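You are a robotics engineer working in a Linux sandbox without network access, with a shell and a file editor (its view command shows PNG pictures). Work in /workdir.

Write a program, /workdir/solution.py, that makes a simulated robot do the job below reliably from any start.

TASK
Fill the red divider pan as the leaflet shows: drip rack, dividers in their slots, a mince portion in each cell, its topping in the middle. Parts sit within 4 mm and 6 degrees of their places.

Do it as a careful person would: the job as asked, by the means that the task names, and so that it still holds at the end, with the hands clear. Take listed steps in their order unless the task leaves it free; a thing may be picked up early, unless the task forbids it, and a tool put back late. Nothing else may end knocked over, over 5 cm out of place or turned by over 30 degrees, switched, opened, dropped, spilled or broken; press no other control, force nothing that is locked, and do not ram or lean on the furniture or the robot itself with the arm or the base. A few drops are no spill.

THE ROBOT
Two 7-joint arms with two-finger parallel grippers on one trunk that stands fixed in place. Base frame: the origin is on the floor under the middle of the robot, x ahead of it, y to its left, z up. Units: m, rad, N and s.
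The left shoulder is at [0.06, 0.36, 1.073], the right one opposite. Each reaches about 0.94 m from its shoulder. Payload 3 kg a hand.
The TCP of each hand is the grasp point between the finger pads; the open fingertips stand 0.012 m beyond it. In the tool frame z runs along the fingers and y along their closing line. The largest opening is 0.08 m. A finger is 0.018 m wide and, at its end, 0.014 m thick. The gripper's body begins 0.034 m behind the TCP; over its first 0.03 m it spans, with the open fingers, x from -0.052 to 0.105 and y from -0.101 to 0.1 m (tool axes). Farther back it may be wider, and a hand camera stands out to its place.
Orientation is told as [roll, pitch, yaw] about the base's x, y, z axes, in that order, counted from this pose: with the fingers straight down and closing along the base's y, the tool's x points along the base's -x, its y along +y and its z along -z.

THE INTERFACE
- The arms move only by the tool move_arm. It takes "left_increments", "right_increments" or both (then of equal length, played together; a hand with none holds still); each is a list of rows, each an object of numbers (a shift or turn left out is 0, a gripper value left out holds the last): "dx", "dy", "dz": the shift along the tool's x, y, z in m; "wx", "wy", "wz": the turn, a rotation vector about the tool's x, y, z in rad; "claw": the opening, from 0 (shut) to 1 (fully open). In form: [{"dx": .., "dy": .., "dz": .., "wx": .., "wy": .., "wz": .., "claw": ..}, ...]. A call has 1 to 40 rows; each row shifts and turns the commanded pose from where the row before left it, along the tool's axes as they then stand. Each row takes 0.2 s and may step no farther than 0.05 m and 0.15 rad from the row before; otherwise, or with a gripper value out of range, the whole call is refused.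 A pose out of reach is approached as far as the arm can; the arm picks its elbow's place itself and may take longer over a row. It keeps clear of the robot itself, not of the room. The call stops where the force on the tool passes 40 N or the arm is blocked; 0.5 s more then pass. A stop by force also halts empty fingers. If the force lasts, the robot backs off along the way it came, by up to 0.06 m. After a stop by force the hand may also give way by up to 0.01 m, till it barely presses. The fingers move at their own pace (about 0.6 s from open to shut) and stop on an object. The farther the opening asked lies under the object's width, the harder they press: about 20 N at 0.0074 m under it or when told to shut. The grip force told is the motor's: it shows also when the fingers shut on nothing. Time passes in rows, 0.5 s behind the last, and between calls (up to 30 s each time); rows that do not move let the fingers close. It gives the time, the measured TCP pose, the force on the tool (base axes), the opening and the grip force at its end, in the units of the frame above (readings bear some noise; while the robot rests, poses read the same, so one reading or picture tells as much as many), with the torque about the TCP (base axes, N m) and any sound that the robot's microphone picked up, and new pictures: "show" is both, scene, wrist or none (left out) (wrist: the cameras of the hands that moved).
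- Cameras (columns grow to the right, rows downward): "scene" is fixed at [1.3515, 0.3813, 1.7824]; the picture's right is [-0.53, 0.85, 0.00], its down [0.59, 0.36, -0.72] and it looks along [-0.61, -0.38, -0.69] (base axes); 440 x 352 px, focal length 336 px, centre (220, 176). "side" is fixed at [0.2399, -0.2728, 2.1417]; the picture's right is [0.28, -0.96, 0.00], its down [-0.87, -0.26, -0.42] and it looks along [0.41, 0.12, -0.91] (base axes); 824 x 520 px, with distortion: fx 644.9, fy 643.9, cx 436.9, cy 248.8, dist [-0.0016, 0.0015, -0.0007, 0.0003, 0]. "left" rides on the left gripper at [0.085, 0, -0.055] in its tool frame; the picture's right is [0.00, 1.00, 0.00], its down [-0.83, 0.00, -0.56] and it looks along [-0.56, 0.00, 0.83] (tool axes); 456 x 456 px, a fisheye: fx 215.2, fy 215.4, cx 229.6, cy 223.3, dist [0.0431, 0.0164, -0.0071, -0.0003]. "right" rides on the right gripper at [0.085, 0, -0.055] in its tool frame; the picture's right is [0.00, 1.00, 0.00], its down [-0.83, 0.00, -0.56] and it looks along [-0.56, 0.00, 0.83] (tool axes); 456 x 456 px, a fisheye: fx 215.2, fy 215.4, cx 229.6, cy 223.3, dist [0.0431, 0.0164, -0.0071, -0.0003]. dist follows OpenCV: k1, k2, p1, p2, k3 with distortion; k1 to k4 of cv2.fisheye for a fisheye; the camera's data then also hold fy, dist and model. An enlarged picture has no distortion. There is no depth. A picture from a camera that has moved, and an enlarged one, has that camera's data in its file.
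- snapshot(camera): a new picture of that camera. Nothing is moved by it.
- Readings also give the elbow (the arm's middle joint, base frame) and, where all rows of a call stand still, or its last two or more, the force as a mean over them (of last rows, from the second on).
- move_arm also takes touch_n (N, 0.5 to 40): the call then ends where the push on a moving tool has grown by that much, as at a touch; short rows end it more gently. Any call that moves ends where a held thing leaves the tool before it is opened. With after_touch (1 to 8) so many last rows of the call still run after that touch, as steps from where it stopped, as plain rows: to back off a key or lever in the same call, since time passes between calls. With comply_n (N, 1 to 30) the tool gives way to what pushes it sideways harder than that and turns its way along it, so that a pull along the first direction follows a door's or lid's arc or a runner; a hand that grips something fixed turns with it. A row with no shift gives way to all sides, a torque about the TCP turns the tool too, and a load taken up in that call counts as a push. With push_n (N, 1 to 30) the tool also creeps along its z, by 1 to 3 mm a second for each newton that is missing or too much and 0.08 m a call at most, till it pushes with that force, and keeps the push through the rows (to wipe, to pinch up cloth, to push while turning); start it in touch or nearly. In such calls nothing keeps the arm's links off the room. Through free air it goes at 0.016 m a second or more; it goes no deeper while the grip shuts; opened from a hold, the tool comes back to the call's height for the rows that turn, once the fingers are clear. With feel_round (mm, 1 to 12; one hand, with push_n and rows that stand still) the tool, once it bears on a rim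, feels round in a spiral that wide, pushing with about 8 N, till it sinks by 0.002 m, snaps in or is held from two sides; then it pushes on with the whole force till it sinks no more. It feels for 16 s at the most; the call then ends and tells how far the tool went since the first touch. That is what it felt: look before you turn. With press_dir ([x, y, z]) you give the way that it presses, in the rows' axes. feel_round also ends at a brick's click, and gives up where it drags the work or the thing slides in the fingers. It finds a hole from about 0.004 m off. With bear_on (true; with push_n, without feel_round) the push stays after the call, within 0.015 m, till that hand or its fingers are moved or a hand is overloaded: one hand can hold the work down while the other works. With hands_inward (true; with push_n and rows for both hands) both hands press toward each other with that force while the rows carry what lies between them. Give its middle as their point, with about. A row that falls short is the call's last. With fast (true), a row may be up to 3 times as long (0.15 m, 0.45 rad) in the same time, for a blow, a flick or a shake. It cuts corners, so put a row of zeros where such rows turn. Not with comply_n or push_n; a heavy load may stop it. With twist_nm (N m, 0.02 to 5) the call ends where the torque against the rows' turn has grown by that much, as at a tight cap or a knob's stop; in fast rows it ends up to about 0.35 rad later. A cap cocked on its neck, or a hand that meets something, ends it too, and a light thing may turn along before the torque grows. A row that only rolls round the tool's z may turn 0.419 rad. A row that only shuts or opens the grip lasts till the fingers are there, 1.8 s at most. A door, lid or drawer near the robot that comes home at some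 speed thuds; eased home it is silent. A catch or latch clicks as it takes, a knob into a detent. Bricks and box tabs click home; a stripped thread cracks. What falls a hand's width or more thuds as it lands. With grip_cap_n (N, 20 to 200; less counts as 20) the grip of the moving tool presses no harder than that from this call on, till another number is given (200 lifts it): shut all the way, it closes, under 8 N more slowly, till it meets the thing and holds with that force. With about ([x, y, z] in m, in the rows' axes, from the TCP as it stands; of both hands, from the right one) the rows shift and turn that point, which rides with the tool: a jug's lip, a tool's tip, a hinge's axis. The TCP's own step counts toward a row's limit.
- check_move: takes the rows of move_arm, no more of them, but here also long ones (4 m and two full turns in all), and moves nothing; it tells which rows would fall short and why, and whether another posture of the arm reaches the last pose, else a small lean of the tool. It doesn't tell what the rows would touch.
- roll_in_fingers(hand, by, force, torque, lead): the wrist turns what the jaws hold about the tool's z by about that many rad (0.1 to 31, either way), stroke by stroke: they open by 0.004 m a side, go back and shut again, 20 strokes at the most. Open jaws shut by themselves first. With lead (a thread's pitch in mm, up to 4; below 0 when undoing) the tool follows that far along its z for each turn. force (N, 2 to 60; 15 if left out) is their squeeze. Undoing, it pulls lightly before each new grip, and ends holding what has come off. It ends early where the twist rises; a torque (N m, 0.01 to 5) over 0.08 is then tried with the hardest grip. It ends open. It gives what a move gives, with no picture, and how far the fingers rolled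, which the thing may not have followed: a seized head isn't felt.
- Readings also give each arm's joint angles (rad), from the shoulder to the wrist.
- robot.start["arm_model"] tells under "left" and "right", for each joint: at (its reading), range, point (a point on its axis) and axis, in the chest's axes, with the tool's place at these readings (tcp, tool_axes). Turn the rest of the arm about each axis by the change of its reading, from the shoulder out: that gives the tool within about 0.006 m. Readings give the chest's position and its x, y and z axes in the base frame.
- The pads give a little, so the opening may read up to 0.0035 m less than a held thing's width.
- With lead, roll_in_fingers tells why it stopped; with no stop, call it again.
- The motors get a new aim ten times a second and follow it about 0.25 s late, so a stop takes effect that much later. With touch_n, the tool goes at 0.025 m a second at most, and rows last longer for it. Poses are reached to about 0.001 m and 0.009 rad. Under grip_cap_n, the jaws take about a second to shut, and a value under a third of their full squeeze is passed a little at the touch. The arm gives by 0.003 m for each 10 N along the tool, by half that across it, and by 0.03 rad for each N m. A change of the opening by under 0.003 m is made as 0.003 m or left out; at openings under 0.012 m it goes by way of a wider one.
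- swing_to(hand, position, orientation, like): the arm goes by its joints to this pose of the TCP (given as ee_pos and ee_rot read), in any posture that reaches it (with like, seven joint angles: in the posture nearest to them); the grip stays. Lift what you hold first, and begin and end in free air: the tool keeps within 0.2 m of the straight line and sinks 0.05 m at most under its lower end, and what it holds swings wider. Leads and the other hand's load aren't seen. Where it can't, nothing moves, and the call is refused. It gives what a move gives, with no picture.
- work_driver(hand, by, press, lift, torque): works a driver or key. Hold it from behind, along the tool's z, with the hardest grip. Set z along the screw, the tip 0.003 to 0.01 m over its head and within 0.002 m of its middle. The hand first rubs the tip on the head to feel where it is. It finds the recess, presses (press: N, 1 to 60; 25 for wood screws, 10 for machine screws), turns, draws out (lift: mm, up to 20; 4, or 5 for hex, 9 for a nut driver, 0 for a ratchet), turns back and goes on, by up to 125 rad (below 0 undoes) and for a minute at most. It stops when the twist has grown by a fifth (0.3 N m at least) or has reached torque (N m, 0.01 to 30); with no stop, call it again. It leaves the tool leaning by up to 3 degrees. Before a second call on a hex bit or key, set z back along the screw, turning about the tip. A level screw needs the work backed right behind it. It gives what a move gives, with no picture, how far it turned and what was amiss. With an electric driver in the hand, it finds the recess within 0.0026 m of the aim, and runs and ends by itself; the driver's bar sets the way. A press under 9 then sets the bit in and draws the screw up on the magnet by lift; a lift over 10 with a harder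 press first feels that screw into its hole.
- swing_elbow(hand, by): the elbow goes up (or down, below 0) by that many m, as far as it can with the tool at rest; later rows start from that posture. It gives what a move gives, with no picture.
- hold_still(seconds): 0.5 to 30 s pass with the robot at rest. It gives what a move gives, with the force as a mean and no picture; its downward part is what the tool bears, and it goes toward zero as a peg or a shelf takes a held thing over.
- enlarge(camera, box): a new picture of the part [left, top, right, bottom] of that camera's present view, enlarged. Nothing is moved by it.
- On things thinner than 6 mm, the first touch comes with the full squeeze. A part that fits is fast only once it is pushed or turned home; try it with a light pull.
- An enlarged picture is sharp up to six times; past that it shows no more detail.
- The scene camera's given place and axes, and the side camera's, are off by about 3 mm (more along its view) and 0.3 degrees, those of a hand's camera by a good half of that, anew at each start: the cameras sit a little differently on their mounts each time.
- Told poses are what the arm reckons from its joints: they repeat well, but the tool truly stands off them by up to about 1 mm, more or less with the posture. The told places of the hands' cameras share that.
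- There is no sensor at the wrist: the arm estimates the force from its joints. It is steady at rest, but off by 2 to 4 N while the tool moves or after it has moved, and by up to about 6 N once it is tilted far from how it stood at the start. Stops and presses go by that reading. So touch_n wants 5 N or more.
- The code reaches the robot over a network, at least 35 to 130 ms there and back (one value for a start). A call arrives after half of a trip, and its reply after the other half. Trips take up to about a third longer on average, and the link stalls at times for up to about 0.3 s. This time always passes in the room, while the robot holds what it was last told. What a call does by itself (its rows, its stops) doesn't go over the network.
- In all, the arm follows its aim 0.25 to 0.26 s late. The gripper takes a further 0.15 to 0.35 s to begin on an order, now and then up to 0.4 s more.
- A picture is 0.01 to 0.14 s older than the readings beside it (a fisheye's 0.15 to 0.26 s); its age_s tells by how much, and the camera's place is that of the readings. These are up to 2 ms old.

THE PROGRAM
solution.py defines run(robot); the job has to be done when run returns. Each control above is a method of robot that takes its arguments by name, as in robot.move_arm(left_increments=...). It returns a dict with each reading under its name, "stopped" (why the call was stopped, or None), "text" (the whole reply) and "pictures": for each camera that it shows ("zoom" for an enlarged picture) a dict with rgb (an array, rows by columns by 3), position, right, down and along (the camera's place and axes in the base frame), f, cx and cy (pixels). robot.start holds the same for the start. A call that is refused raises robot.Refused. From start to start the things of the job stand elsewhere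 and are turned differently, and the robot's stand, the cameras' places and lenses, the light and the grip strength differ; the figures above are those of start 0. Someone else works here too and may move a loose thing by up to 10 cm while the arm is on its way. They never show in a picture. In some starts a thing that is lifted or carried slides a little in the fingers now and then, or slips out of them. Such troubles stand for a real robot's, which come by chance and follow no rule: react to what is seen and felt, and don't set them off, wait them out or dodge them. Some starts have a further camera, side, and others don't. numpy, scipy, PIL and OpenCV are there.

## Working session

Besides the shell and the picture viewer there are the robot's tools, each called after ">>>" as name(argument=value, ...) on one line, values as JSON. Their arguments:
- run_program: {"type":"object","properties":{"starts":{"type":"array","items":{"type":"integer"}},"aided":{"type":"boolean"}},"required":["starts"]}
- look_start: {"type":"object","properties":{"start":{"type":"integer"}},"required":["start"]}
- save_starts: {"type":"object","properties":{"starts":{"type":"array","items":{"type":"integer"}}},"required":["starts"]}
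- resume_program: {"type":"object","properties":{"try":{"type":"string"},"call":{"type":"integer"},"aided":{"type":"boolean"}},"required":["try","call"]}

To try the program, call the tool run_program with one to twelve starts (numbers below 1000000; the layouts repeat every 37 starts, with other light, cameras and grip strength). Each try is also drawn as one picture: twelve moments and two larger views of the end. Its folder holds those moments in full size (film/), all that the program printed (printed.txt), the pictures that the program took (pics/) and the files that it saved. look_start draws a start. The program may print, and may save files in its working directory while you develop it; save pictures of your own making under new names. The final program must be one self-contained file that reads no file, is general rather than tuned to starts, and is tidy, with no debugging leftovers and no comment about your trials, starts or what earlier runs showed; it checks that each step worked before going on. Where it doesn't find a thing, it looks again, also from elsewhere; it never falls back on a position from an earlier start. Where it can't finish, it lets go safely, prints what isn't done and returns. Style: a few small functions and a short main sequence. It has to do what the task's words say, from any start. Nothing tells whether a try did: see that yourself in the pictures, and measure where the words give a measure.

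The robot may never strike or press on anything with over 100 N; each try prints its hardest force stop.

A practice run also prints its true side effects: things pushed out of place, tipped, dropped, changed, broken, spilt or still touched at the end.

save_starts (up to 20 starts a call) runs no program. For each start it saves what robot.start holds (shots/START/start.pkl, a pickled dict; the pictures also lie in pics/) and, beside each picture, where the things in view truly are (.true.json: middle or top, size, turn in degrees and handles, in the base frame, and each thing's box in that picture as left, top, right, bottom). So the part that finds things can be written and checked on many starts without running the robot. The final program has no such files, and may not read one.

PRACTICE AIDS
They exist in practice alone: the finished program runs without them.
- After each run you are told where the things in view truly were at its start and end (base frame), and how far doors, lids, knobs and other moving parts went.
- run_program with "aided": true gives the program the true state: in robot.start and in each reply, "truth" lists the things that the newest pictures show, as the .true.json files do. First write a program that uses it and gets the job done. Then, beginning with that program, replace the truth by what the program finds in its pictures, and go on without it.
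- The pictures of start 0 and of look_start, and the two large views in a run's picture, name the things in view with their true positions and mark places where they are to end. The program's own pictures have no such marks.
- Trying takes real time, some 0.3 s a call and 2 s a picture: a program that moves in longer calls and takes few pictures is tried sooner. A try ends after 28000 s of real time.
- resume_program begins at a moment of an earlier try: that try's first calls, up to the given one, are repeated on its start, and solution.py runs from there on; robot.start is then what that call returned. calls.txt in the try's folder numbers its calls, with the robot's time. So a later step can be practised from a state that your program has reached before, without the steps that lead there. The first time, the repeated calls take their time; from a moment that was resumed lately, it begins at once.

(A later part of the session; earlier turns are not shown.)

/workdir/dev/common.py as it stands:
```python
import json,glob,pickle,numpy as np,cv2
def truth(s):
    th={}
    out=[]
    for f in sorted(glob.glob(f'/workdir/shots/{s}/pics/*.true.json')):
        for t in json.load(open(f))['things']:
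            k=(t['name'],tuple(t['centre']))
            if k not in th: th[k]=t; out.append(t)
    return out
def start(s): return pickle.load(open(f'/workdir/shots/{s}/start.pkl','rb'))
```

View /workdir/out/a.png

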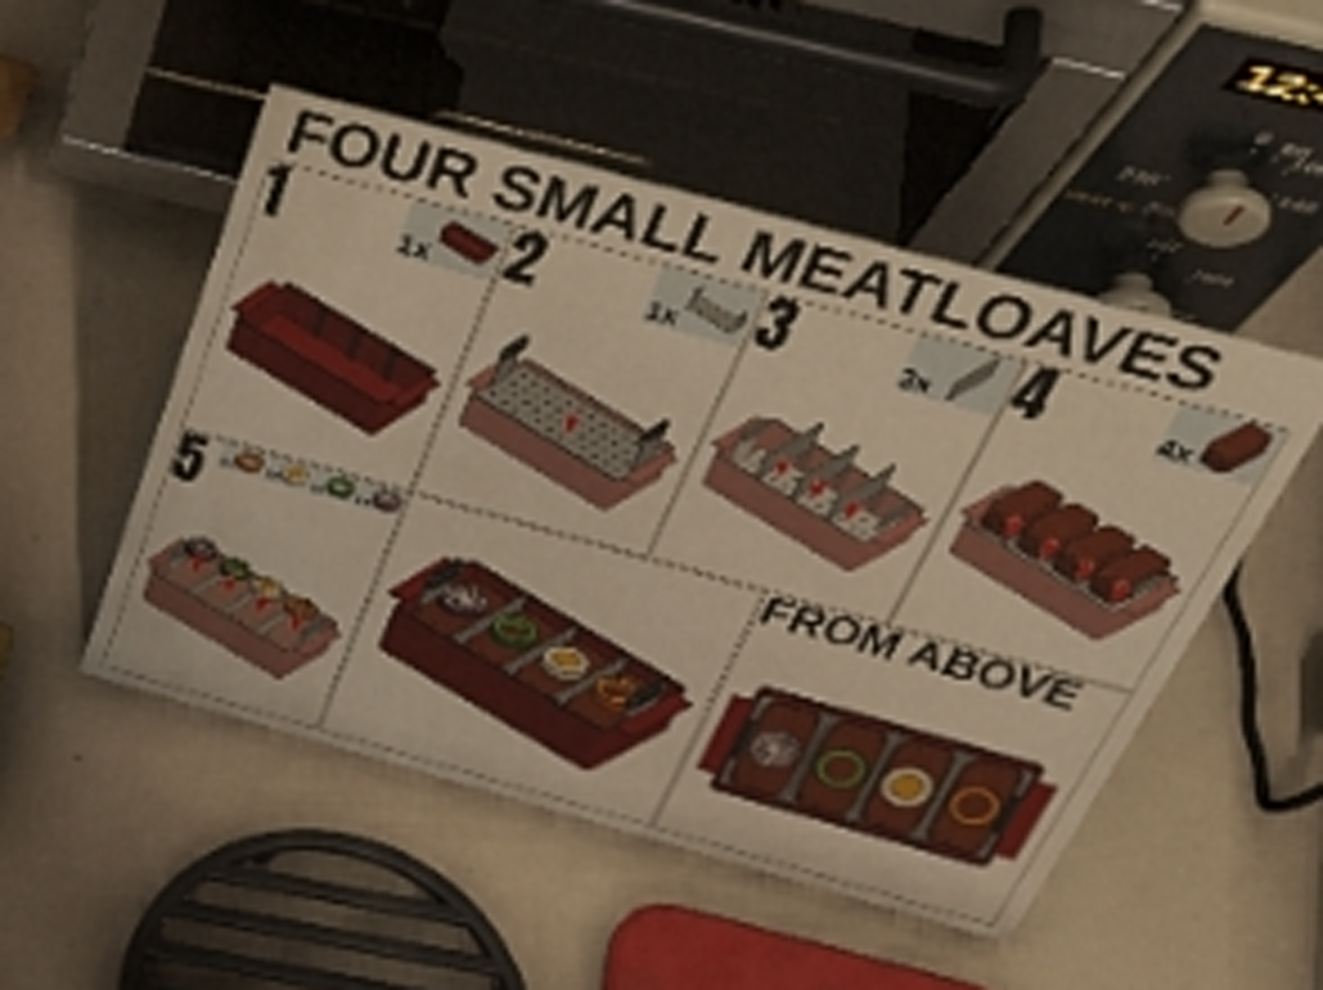

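View /workdir/out/b.png

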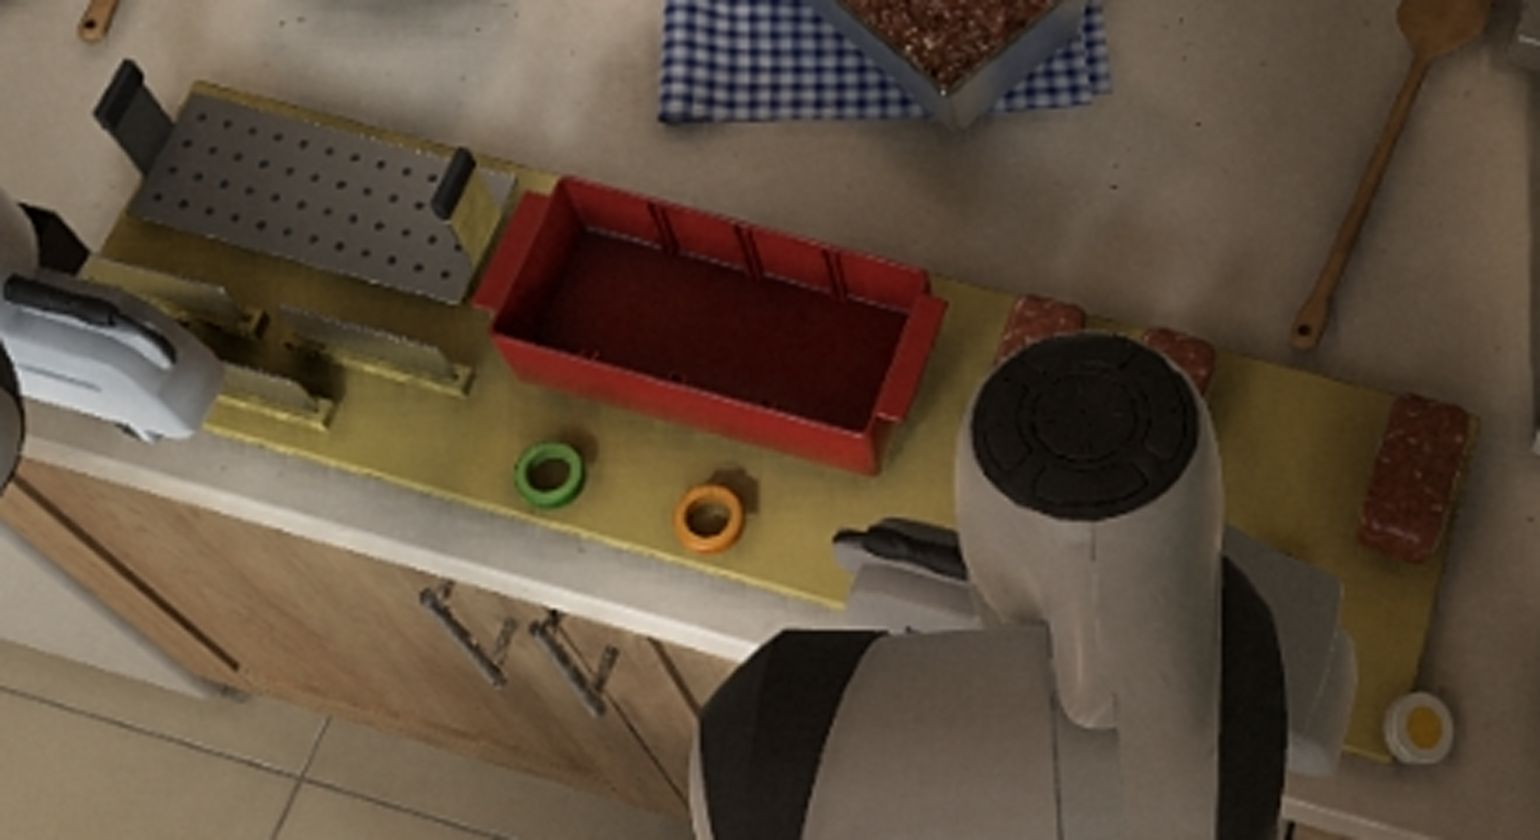

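```bash
cd /workdir; python3 - <<'E'
import sys; sys.path.insert(0,'dev')
from common import *
for g in range(4):
    ims=[]
    for s in range(g*10,g*10+10):
        d=start(s)
        im=d['pictures']['side']['rgb'][:,:,::-1].copy()
        print(s,im.shape,d['pictures']['side']['position'],d['pictures']['scene']['position'],d['pictures']['scene']['rgb'].shape,d['pictures']['left']['rgb'].shape,d['pictures']['left']['f'],d['pictures']['right']['f'])
        im=cv2.resize(im,(660,416),interpolation=cv2.INTER_AREA)
        cv2.putText(im,str(s),(5,30),0,1,(0,255,255),2)
        ims.append(im)
    ims+= [np.zeros_like(ims[0])]*2
    cv2.imwrite(f'out/m{g}.png',np.vstack([np.hstack(ims[i*3:i*3+3]) for i in range(4)]))
E
```

```text
0 (520, 824, 3) [ 0.2399 -0.2728  2.1417] [1.3515 0.3813 1.7824] (352, 440, 3) (456, 456, 3) 215.2 215.2
1 (520, 824, 3) [ 0.124  -0.7201  1.9098] [ 1.3136 -0.0506  2.029 ] (352, 440, 3) (456, 456, 3) 215.2 215.2
2 (520, 824, 3) [0.0222 0.7647 1.5016] [ 1.1633 -0.4115  2.003 ] (352, 440, 3) (456, 456, 3) 215.2 215.2
3 (520, 824, 3) [0.3696 0.1917 2.186 ] [1.2851 0.3214 2.0008] (352, 440, 3) (456, 456, 3) 215.2 215.2
4 (520, 824, 3) [0.7195 0.1249 2.1512] [ 0.2221 -0.7523  1.9807] (352, 440, 3) (456, 456, 3) 215.2 215.2
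5 (520, 824, 3) [0.8425 0.1004 2.2122] [-0.0793  0.0142  1.5263] (352, 440, 3) (456, 456, 3) 215.2 215.2
6 (520, 824, 3) [ 0.6014 -0.2192  2.2281] [-7.910e-02  7.000e-04  1.524e+00] (352, 440, 3) (456, 456, 3) 215.2 215.2
7 (520, 824, 3) [-0.0177 -0.598   1.7977] [0.9496 0.8657 1.7977] (352, 440, 3) (456, 456, 3) 215.2 215.2
8 (520, 824, 3) [ 0.3816 -0.3508  2.1682] [ 1.2954 -0.571   1.9155] (352, 440, 3) (456, 456, 3) 215.2 215.2
9 (520, 824, 3) [0.3852 0.2755 2.1405] [1.0362 0.7581 1.7574] (352, 440, 3) (456, 456, 3) 215.2 215.2
10 (520, 824, 3) [0.2792 0.1061 2.1277] [0.9938 0.5723 1.8337] (352, 440, 3) (456, 456, 3) 215.2 215.2
11 (520, 824, 3) [-0.0372 -0.8036  1.7488] [ 1.2412 -0.8264  2.2293] (352, 440, 3) (456, 456, 3) 215.2 215.2
12 (520, 824, 3) [ 0.8471 -0.3677  2.1864] [-0.0795  0.008   1.5241] (352, 440, 3) (456, 456, 3) 215.2 215.2
13 (520, 824, 3) [0.3467 0.1006 2.1654] [1.4015 0.1749 1.923 ] (352, 440, 3) (456, 456, 3) 215.2 215.2
14 (520, 824, 3) [-0.0533  0.7692  1.2982] [ 1.1987 -0.7096  1.899 ] (352, 440, 3) (456, 456, 3) 215.2 215.2
15 (520, 824, 3) [0.2933 0.1234 2.1478] [1.2167 0.6505 1.8541] (352, 440, 3) (456, 456, 3) 215.2 215.2
16 (520, 824, 3) [0.1945 0.1721 2.134 ] [ 1.1547 -0.2748  1.9353] (352, 440, 3) (456, 456, 3) 215.2 215.2
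17 (520, 824, 3) [0.0181 0.6866 1.5212] [1.2358 0.2914 1.9941] (352, 440, 3) (456, 456, 3) 215.2 215.2
18 (520, 824, 3) [0.3187 0.2306 2.1224] [0.2972 0.7642 1.8417] (352, 440, 3) (456, 456, 3) 215.2 215.2
19 (520, 824, 3) [-0.1765  0.7701  1.294 ] [ 1.2442 -0.1364  2.0163] (352, 440, 3) (456, 456, 3) 215.2 215.2
20 (520, 824, 3) [ 0.7423 -0.006   2.2066] [-0.0785  0.0071  1.526 ] (352, 440, 3) (456, 456, 3) 215.2 215.2
21 (520, 824, 3) [-0.0222  0.6892  1.3988] [1.2398 0.4198 1.8549] (352, 440, 3) (456, 456, 3) 215.2 215.2
22 (520, 824, 3) [ 0.2514 -0.2605  2.1585] [0.5907 1.1385 2.0888] (352, 440, 3) (456, 456, 3) 215.2 215.2
23 (520, 824, 3) [0.3054 0.2396 2.1302] [ 0.1353 -0.7053  1.8766] (352, 440, 3) (456, 456, 3) 215.2 215.2
24 (520, 824, 3) [ 0.3435 -0.2372  2.1315] [ 0.0148 -0.6887  1.6672] (352, 440, 3) (456, 456, 3) 215.2 215.2
25 (520, 824, 3) [0.0547 0.797  1.4745] [1.0702 0.33   1.905 ] (352, 440, 3) (456, 456, 3) 215.2 215.2
26 (520, 824, 3) [ 0.3859 -0.162   2.1772] [1.0695 0.7792 1.7139] (352, 440, 3) (456, 456, 3) 215.2 215.2
27 (520, 824, 3) [ 0.2966 -0.5701  2.0252] [ 1.0268 -0.5135  2.0252] (352, 440, 3) (456, 456, 3) 215.2 215.2
28 (520, 824, 3) [-0.1233  0.7993  1.4474] [0.8833 0.7564 1.7708] (352, 440, 3) (456, 456, 3) 215.2 215.2
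29 (520, 824, 3) [0.4726 0.2095 2.1397] [ 0.0383 -0.8629  1.7637] (352, 440, 3) (456, 456, 3) 215.2 215.2
30 (520, 824, 3) [ 0.3891 -0.1316  2.1769] [1.2565 0.3974 1.8183] (352, 440, 3) (456, 456, 3) 215.2 215.2
31 (520, 824, 3) [-0.1144 -0.7653  1.6493] [1.1384 0.4898 1.8544] (352, 440, 3) (456, 456, 3) 215.2 215.2
32 (520, 824, 3) [-0.2294  1.4573  1.6506] [1.1138 0.6258 1.7296] (352, 440, 3) (456, 456, 3) 215.2 215.2
33 (520, 824, 3) [ 0.1385 -0.6919  2.0295] [ 1.2174 -0.2733  1.9677] (352, 440, 3) (456, 456, 3) 215.2 215.2
34 (520, 824, 3) [0.0876 1.1325 1.2732] [1.1982 0.4251 1.9767] (352, 440, 3) (456, 456, 3) 215.2 215.2
35 (520, 824, 3) [ 0.1957 -0.7446  1.9249] [ 1.0441 -0.7117  1.9249] (352, 440, 3) (456, 456, 3) 215.2 215.2
36 (520, 824, 3) [ 0.1157 -0.4037  2.0084] [1.1727 0.2375 2.0084] (352, 440, 3) (456, 456, 3) 215.2 215.2
37 (520, 824, 3) [ 0.9205 -0.3523  2.1403] [-0.0751  0.0098  1.536 ] (352, 440, 3) (456, 456, 3) 215.2 215.2
38 (520, 824, 3) [-0.1002  0.7256  1.3237] [1.1187 0.7405 1.7065] (352, 440, 3) (456, 456, 3) 215.2 215.2
39 (520, 824, 3) [ 0.9357 -0.04    2.1577] [ 0.0146 -0.8152  1.7448] (352, 440, 3) (456, 456, 3) 215.2 215.2
```

View /workdir/out/m0.png

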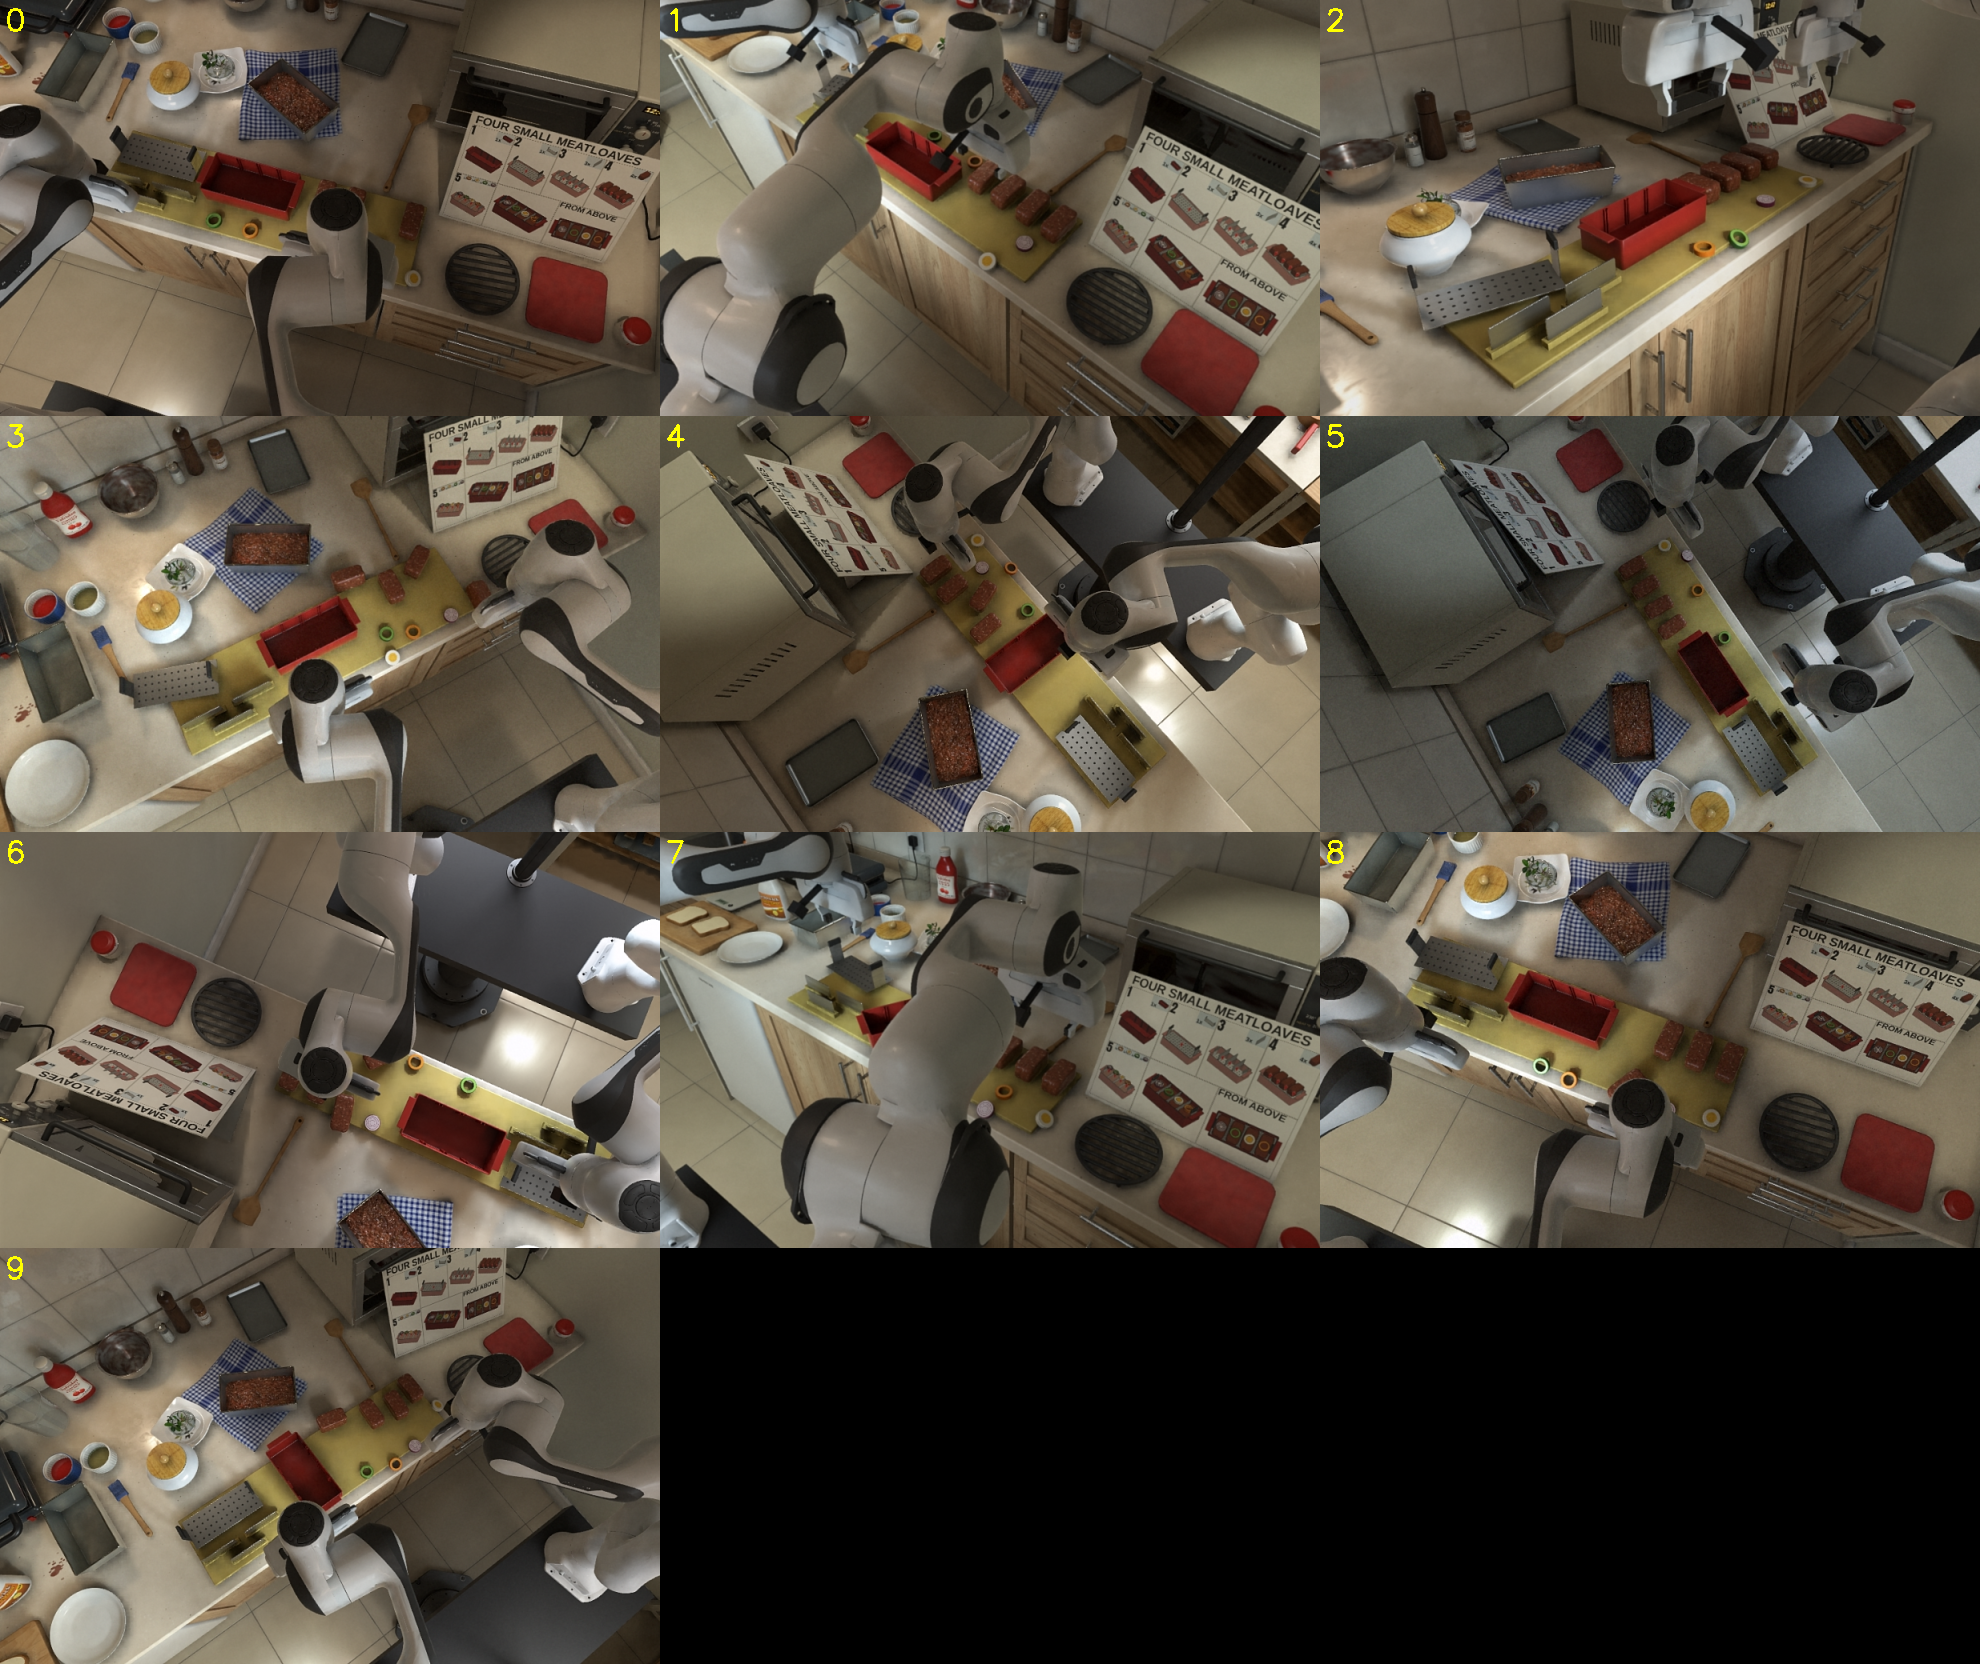

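```bash
cd /workdir; cat >> dev/common.py <<'E'
def project(p,P):
    P=np.asarray(P,float); d=P-p['position']
    x,y,z=d@p['right'],d@p['down'],d@p['along']
    fy=p.get('fy',p['f'])
    if p.get('model')=='fisheye':
        r=np.hypot(x,y)+1e-12; th=np.arctan2(r,z); k=p['dist']
        td=th*(1+k[0]*th**2+k[1]*th**4+k[2]*th**6+k[3]*th**8)
        return np.stack([p['cx']+p['f']*td*x/r,p['cy']+fy*td*y/r],-1)
    x,y=x/z,y/z
    if 'dist' in p:
        k1,k2,p1,p2,k3=p['dist']; r2=x*x+y*y; c=1+k1*r2+k2*r2*r2+k3*r2**3
        x,y=x*c+2*p1*x*y+p2*(r2+2*x*x),y*c+p1*(r2+2*y*y)+2*p2*x*y
    return np.stack([p['cx']+p['f']*x,p['cy']+fy*y],-1)
E
python3 - <<'E'
import sys; sys.path.insert(0,'dev')
from common import *
col={'red divider pan':(0,0,255),'drip rack':(160,160,160),'pan divider':(255,255,255),'mince portion':(60,80,160),'onion slice':(255,120,255),'green pepper ring':(0,255,0),'orange pepper ring':(0,160,255),'boiled egg slice':(200,255,255),'long yellow board':(0,160,160)}
ims=[]
for s in range(37):
    T=truth(s); b=[t for t in T if t['name']=='long yellow board'][0]
    im=np.zeros((220,490,3),np.uint8)
    bc=np.array(b['centre'][:2])
    for t in T:
        a=np.radians(t['yaw']); R=np.array([[np.cos(a),-np.sin(a)],[np.sin(a),np.cos(a)]])
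        c=np.array([[1,1],[1,-1],[-1,-1],[-1,1]])*np.array(t['size'][:2])/2@R.T+t['centre'][:2]-bc
        px=np.stack([245-c[:,1]*480,120-c[:,0]*480],1)
        cl=col.get(t['name'],(90,60,60))
        if 'slice' in t['name'] or 'ring' in t['name']:
            cv2.circle(im,tuple(px.mean(0).astype(int)),10,cl,1,cv2.LINE_AA)
        else: cv2.polylines(im,[(px*16).astype(np.int32)],True,cl,1,cv2.LINE_AA,4)
        if t['tilt']>1: cv2.putText(im,str(t['tilt']),tuple(px.mean(0).astype(int)+[-8,4]),0,.4,(255,255,0),1)
    cv2.putText(im,f"{s} {b['centre']} {b['yaw']} n={sum(t['name'] in col for t in T)}",(3,14),0,.45,(255,255,255),1)
    cv2.rectangle(im,(0,0),(489,219),(70,70,70),1)
    ims.append(im)
ims+=[np.zeros_like(ims[0])]*3
cv2.imwrite('out/lay.png',np.vstack([np.hstack(ims[i*4:i*4+4]) for i in range(10)]))
for s in range(40):
    T=truth(s); b=[t for t in T if t['name']=='long yellow board'][0]
    for t in T:
        if 'leaflet' in t['name']: print(s,np.array(t['centre'])-b['centre'],t['yaw'],t['size'])
E
```

```text
Traceback (most recent call last):
  File "<stdin>", line 6, in <module>
IndexError: list index out of range
```

View /workdir/out/lay.png

```text
The path /workdir/out/lay.png does not exist. Please provide a valid path.
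```

```bash
cd /workdir; cat >> dev/common.py <<'E'
def board(s):
    T=truth(s); b=[t for t in T if t['name']=='long yellow board']
    if b: return np.array(b[0]['centre'])
    dv=sorted([t['centre'] for t in T if t['name']=='pan divider'])
    return np.array([dv[0][0]+.085,dv[0][1]-.29,.922])
E
python3 - <<'E'
import sys; sys.path.insert(0,'dev')
from common import *
col={'red divider pan':(0,0,255),'drip rack':(160,160,160),'pan divider':(255,255,255),'mince portion':(60,80,160),'onion slice':(255,120,255),'green pepper ring':(0,255,0),'orange pepper ring':(0,160,255),'boiled egg slice':(200,255,255),'long yellow board':(0,160,160)}
ims=[]
for s in range(37):
    T=truth(s); b=[t for t in T if t['name']=='long yellow board']
    if not b: print('noboard',s); T.append(dict(name='long yellow board',centre=list(board(s).round(3)),yaw=-90,tilt=0,size=[.84,.22,.024])); b=T[-1:]
    b=b[0]
    im=np.zeros((220,490,3),np.uint8)
    bc=np.array(b['centre'][:2])
    for t in T:
        a=np.radians(t['yaw']); R=np.array([[np.cos(a),-np.sin(a)],[np.sin(a),np.cos(a)]])
        c=np.array([[1,1],[1,-1],[-1,-1],[-1,1]])*np.array(t['size'][:2])/2@R.T+t['centre'][:2]-bc
        px=np.stack([245-c[:,1]*480,120-c[:,0]*480],1)
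        cl=col.get(t['name'],(90,60,60))
        if 'slice' in t['name'] or 'ring' in t['name']:
            cv2.circle(im,tuple(px.mean(0).astype(int)),10,cl,1,cv2.LINE_AA)
        else: cv2.polylines(im,[(px*16).astype(np.int32)],True,cl,1,cv2.LINE_AA,4)
        if t['tilt']>1: cv2.putText(im,str(t['tilt']),tuple(px.mean(0).astype(int)+[-8,4]),0,.4,(255,255,0),1)
    cv2.putText(im,f"{s} {[float(x) for x in b['centre']]} {b['yaw']} n={sum(t['name'] in col for t in T)}",(3,14),0,.45,(255,255,255),1)
    cv2.rectangle(im,(0,0),(489,219),(70,70,70),1)
    ims.append(im)
ims+=[np.zeros_like(ims[0])]*3
cv2.imwrite('out/lay.png',np.vstack([np.hstack(ims[i*4:i*4+4]) for i in range(10)]))
for s in range(40):
    T=truth(s)
    for t in T:
        if 'leaflet' in t['name']: print(s,np.array(t['centre'])-board(s),t['yaw'],t['size'])
E
```

```text
noboard 13
noboard 24
noboard 26
7 [ 0.159 -0.665  0.121] -90.0 [0.42, 0.193, 0.265]
32 [ 0.157 -0.701  0.121] -90.0 [0.42, 0.193, 0.265]
```

View /workdir/out/lay.png

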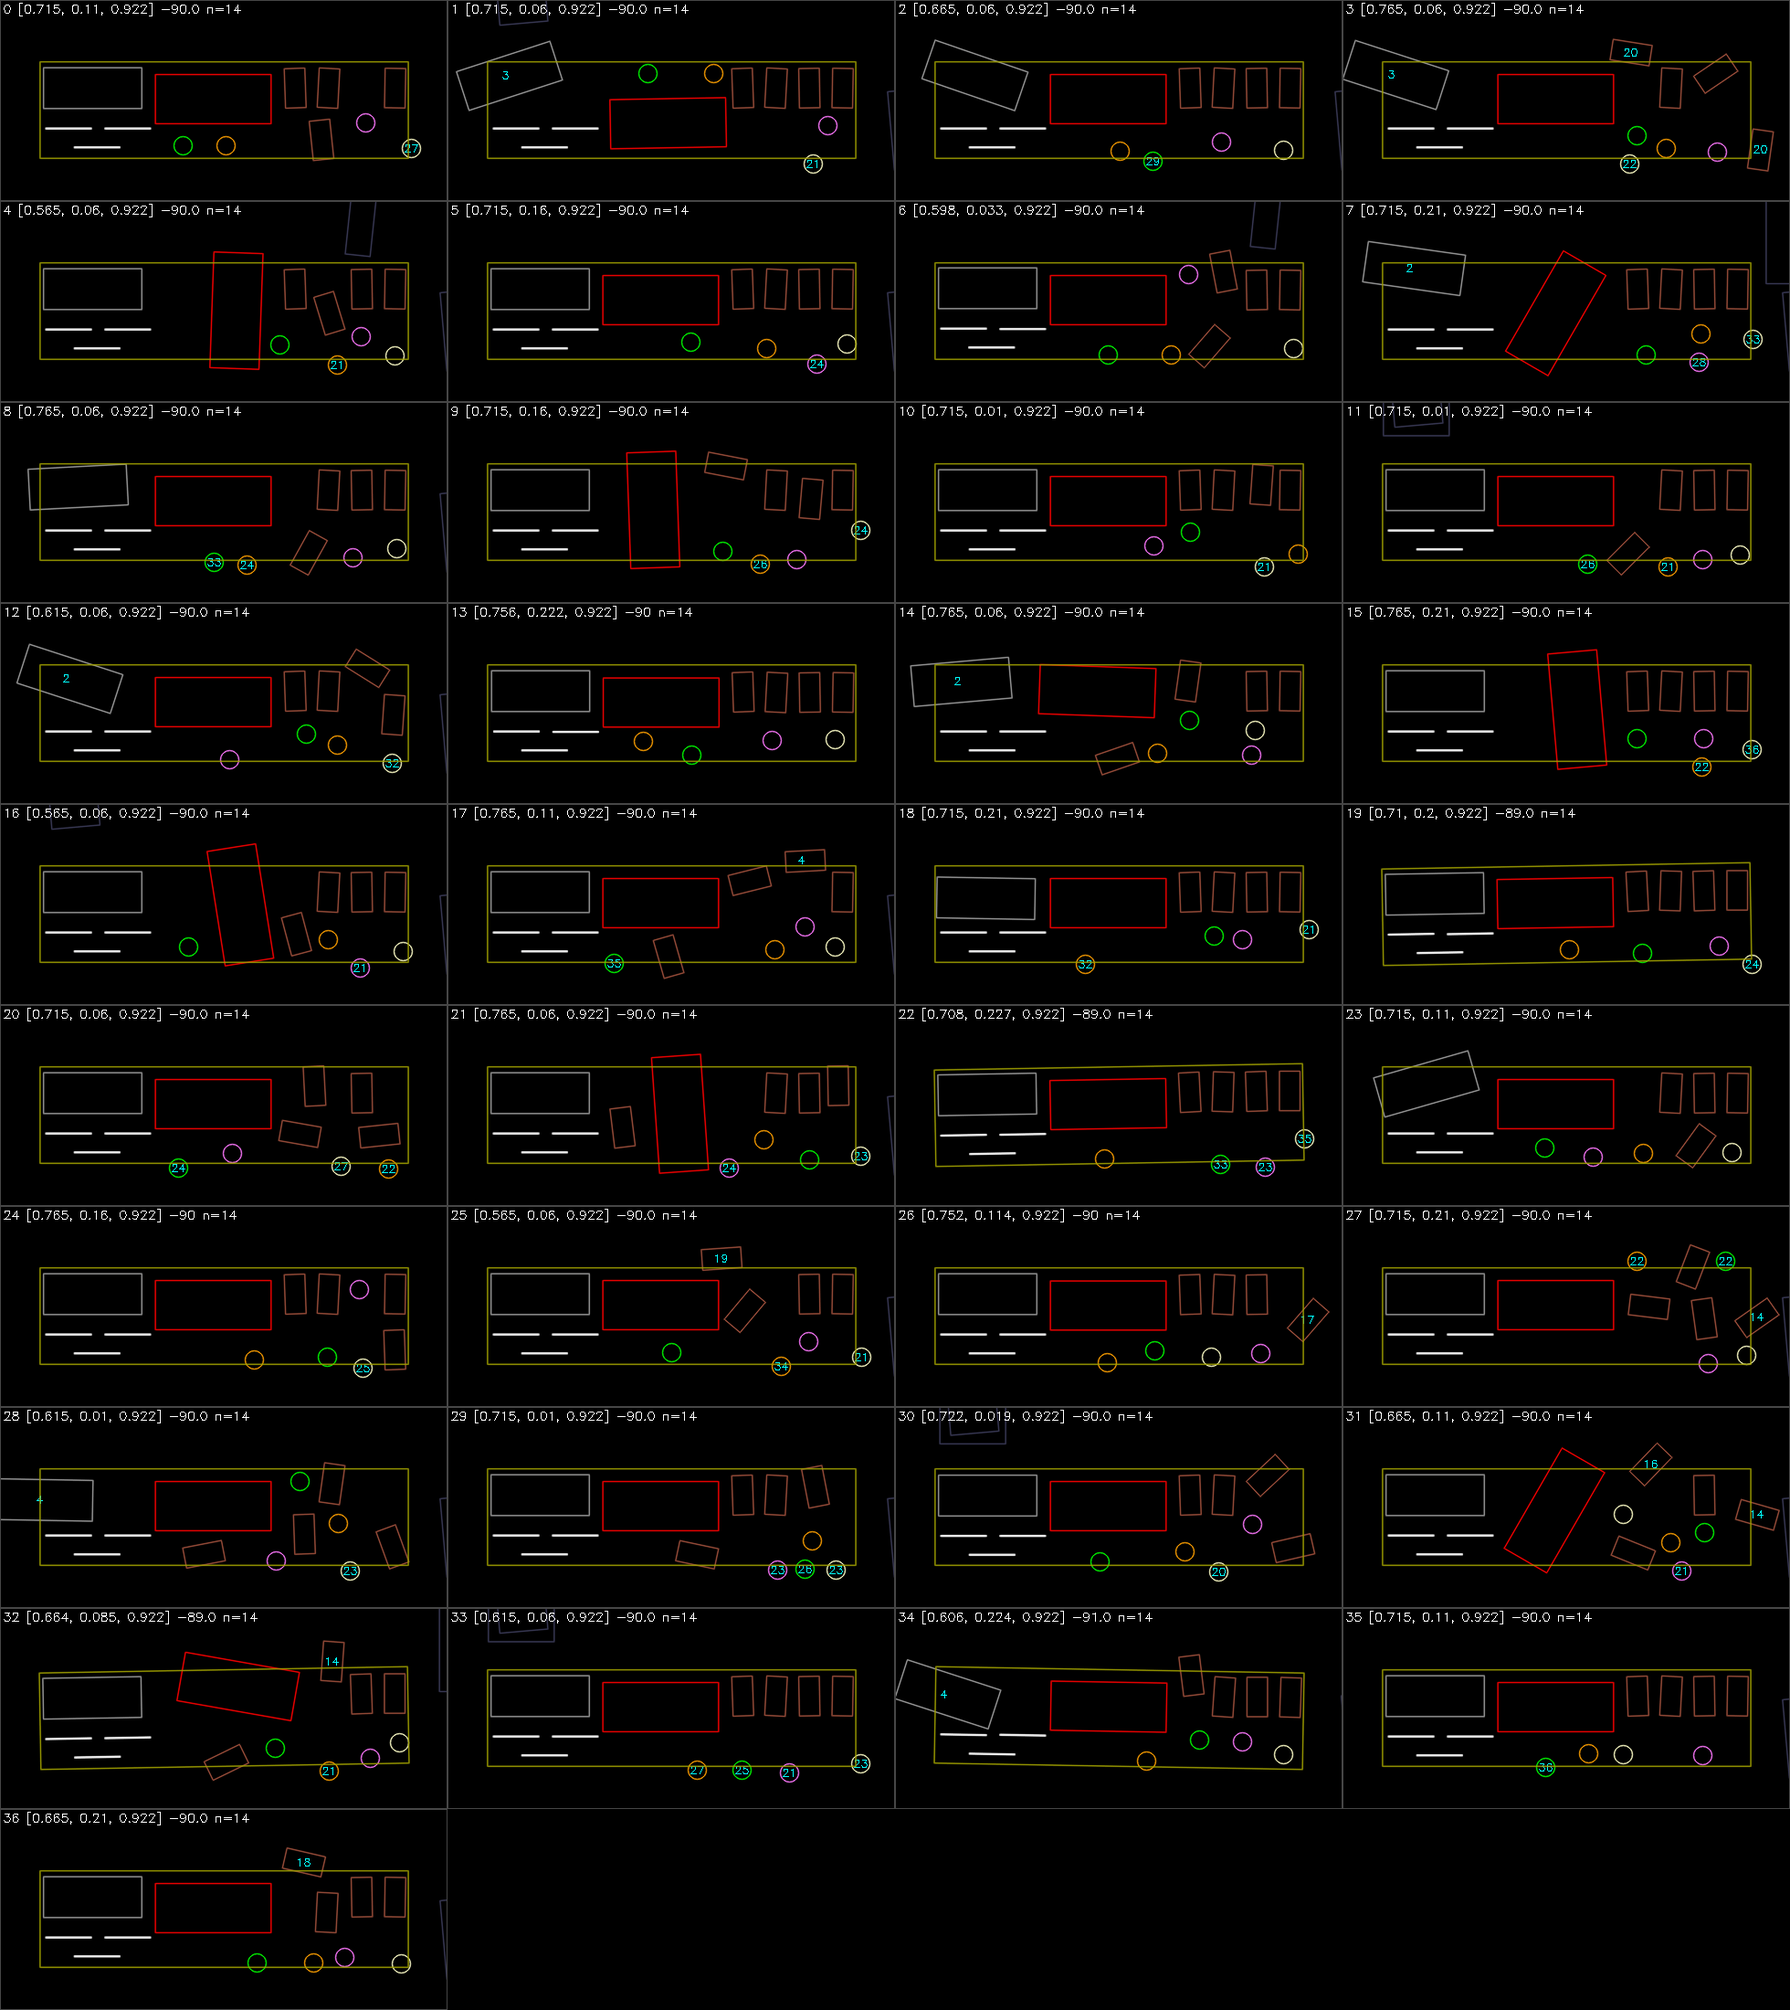

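```bash
cd /workdir; python3 - <<'E'
import sys; sys.path.insert(0,'dev')
from common import *
ims=[]
for s in range(40):
    d=start(s); b=board(s)
    u,v=np.meshgrid(np.linspace(.27,-.27,390),np.linspace(1.1,-.1,260))
    P=np.stack([b[0]+.159-.0965+v*.15,b[1]-.665+u,.91+v*.265],-1)
    best=None
    n=np.array([-.265,0,.15]); n/=np.linalg.norm(n)
    for c,p in d['pictures'].items():
        px=project(p,P).astype(np.float32)
        w=p['position']-P[130,195]
        q=px[200,260]
        sc=p['f']*(w@n)/np.linalg.norm(w)**2*(10<q[0]<p['rgb'].shape[1]-10 and 10<q[1]<p['rgb'].shape[0]-10)
        if best is None or sc>best[0]: best=(sc,c,cv2.remap(p['rgb'][:,:,::-1],px[...,0],px[...,1],cv2.INTER_CUBIC))
    im=best[2]; im=np.clip(im*(200/np.percentile(im,90)),0,255).astype(np.uint8)
    cv2.putText(im,f'{s} {best[1]}',(3,20),0,.7,(0,255,255),2)
    ims.append(im)
cv2.imwrite('out/leaf.png',np.vstack([np.hstack(ims[i*5:i*5+5]) for i in range(8)]))
E
```

```text
(no output)
```

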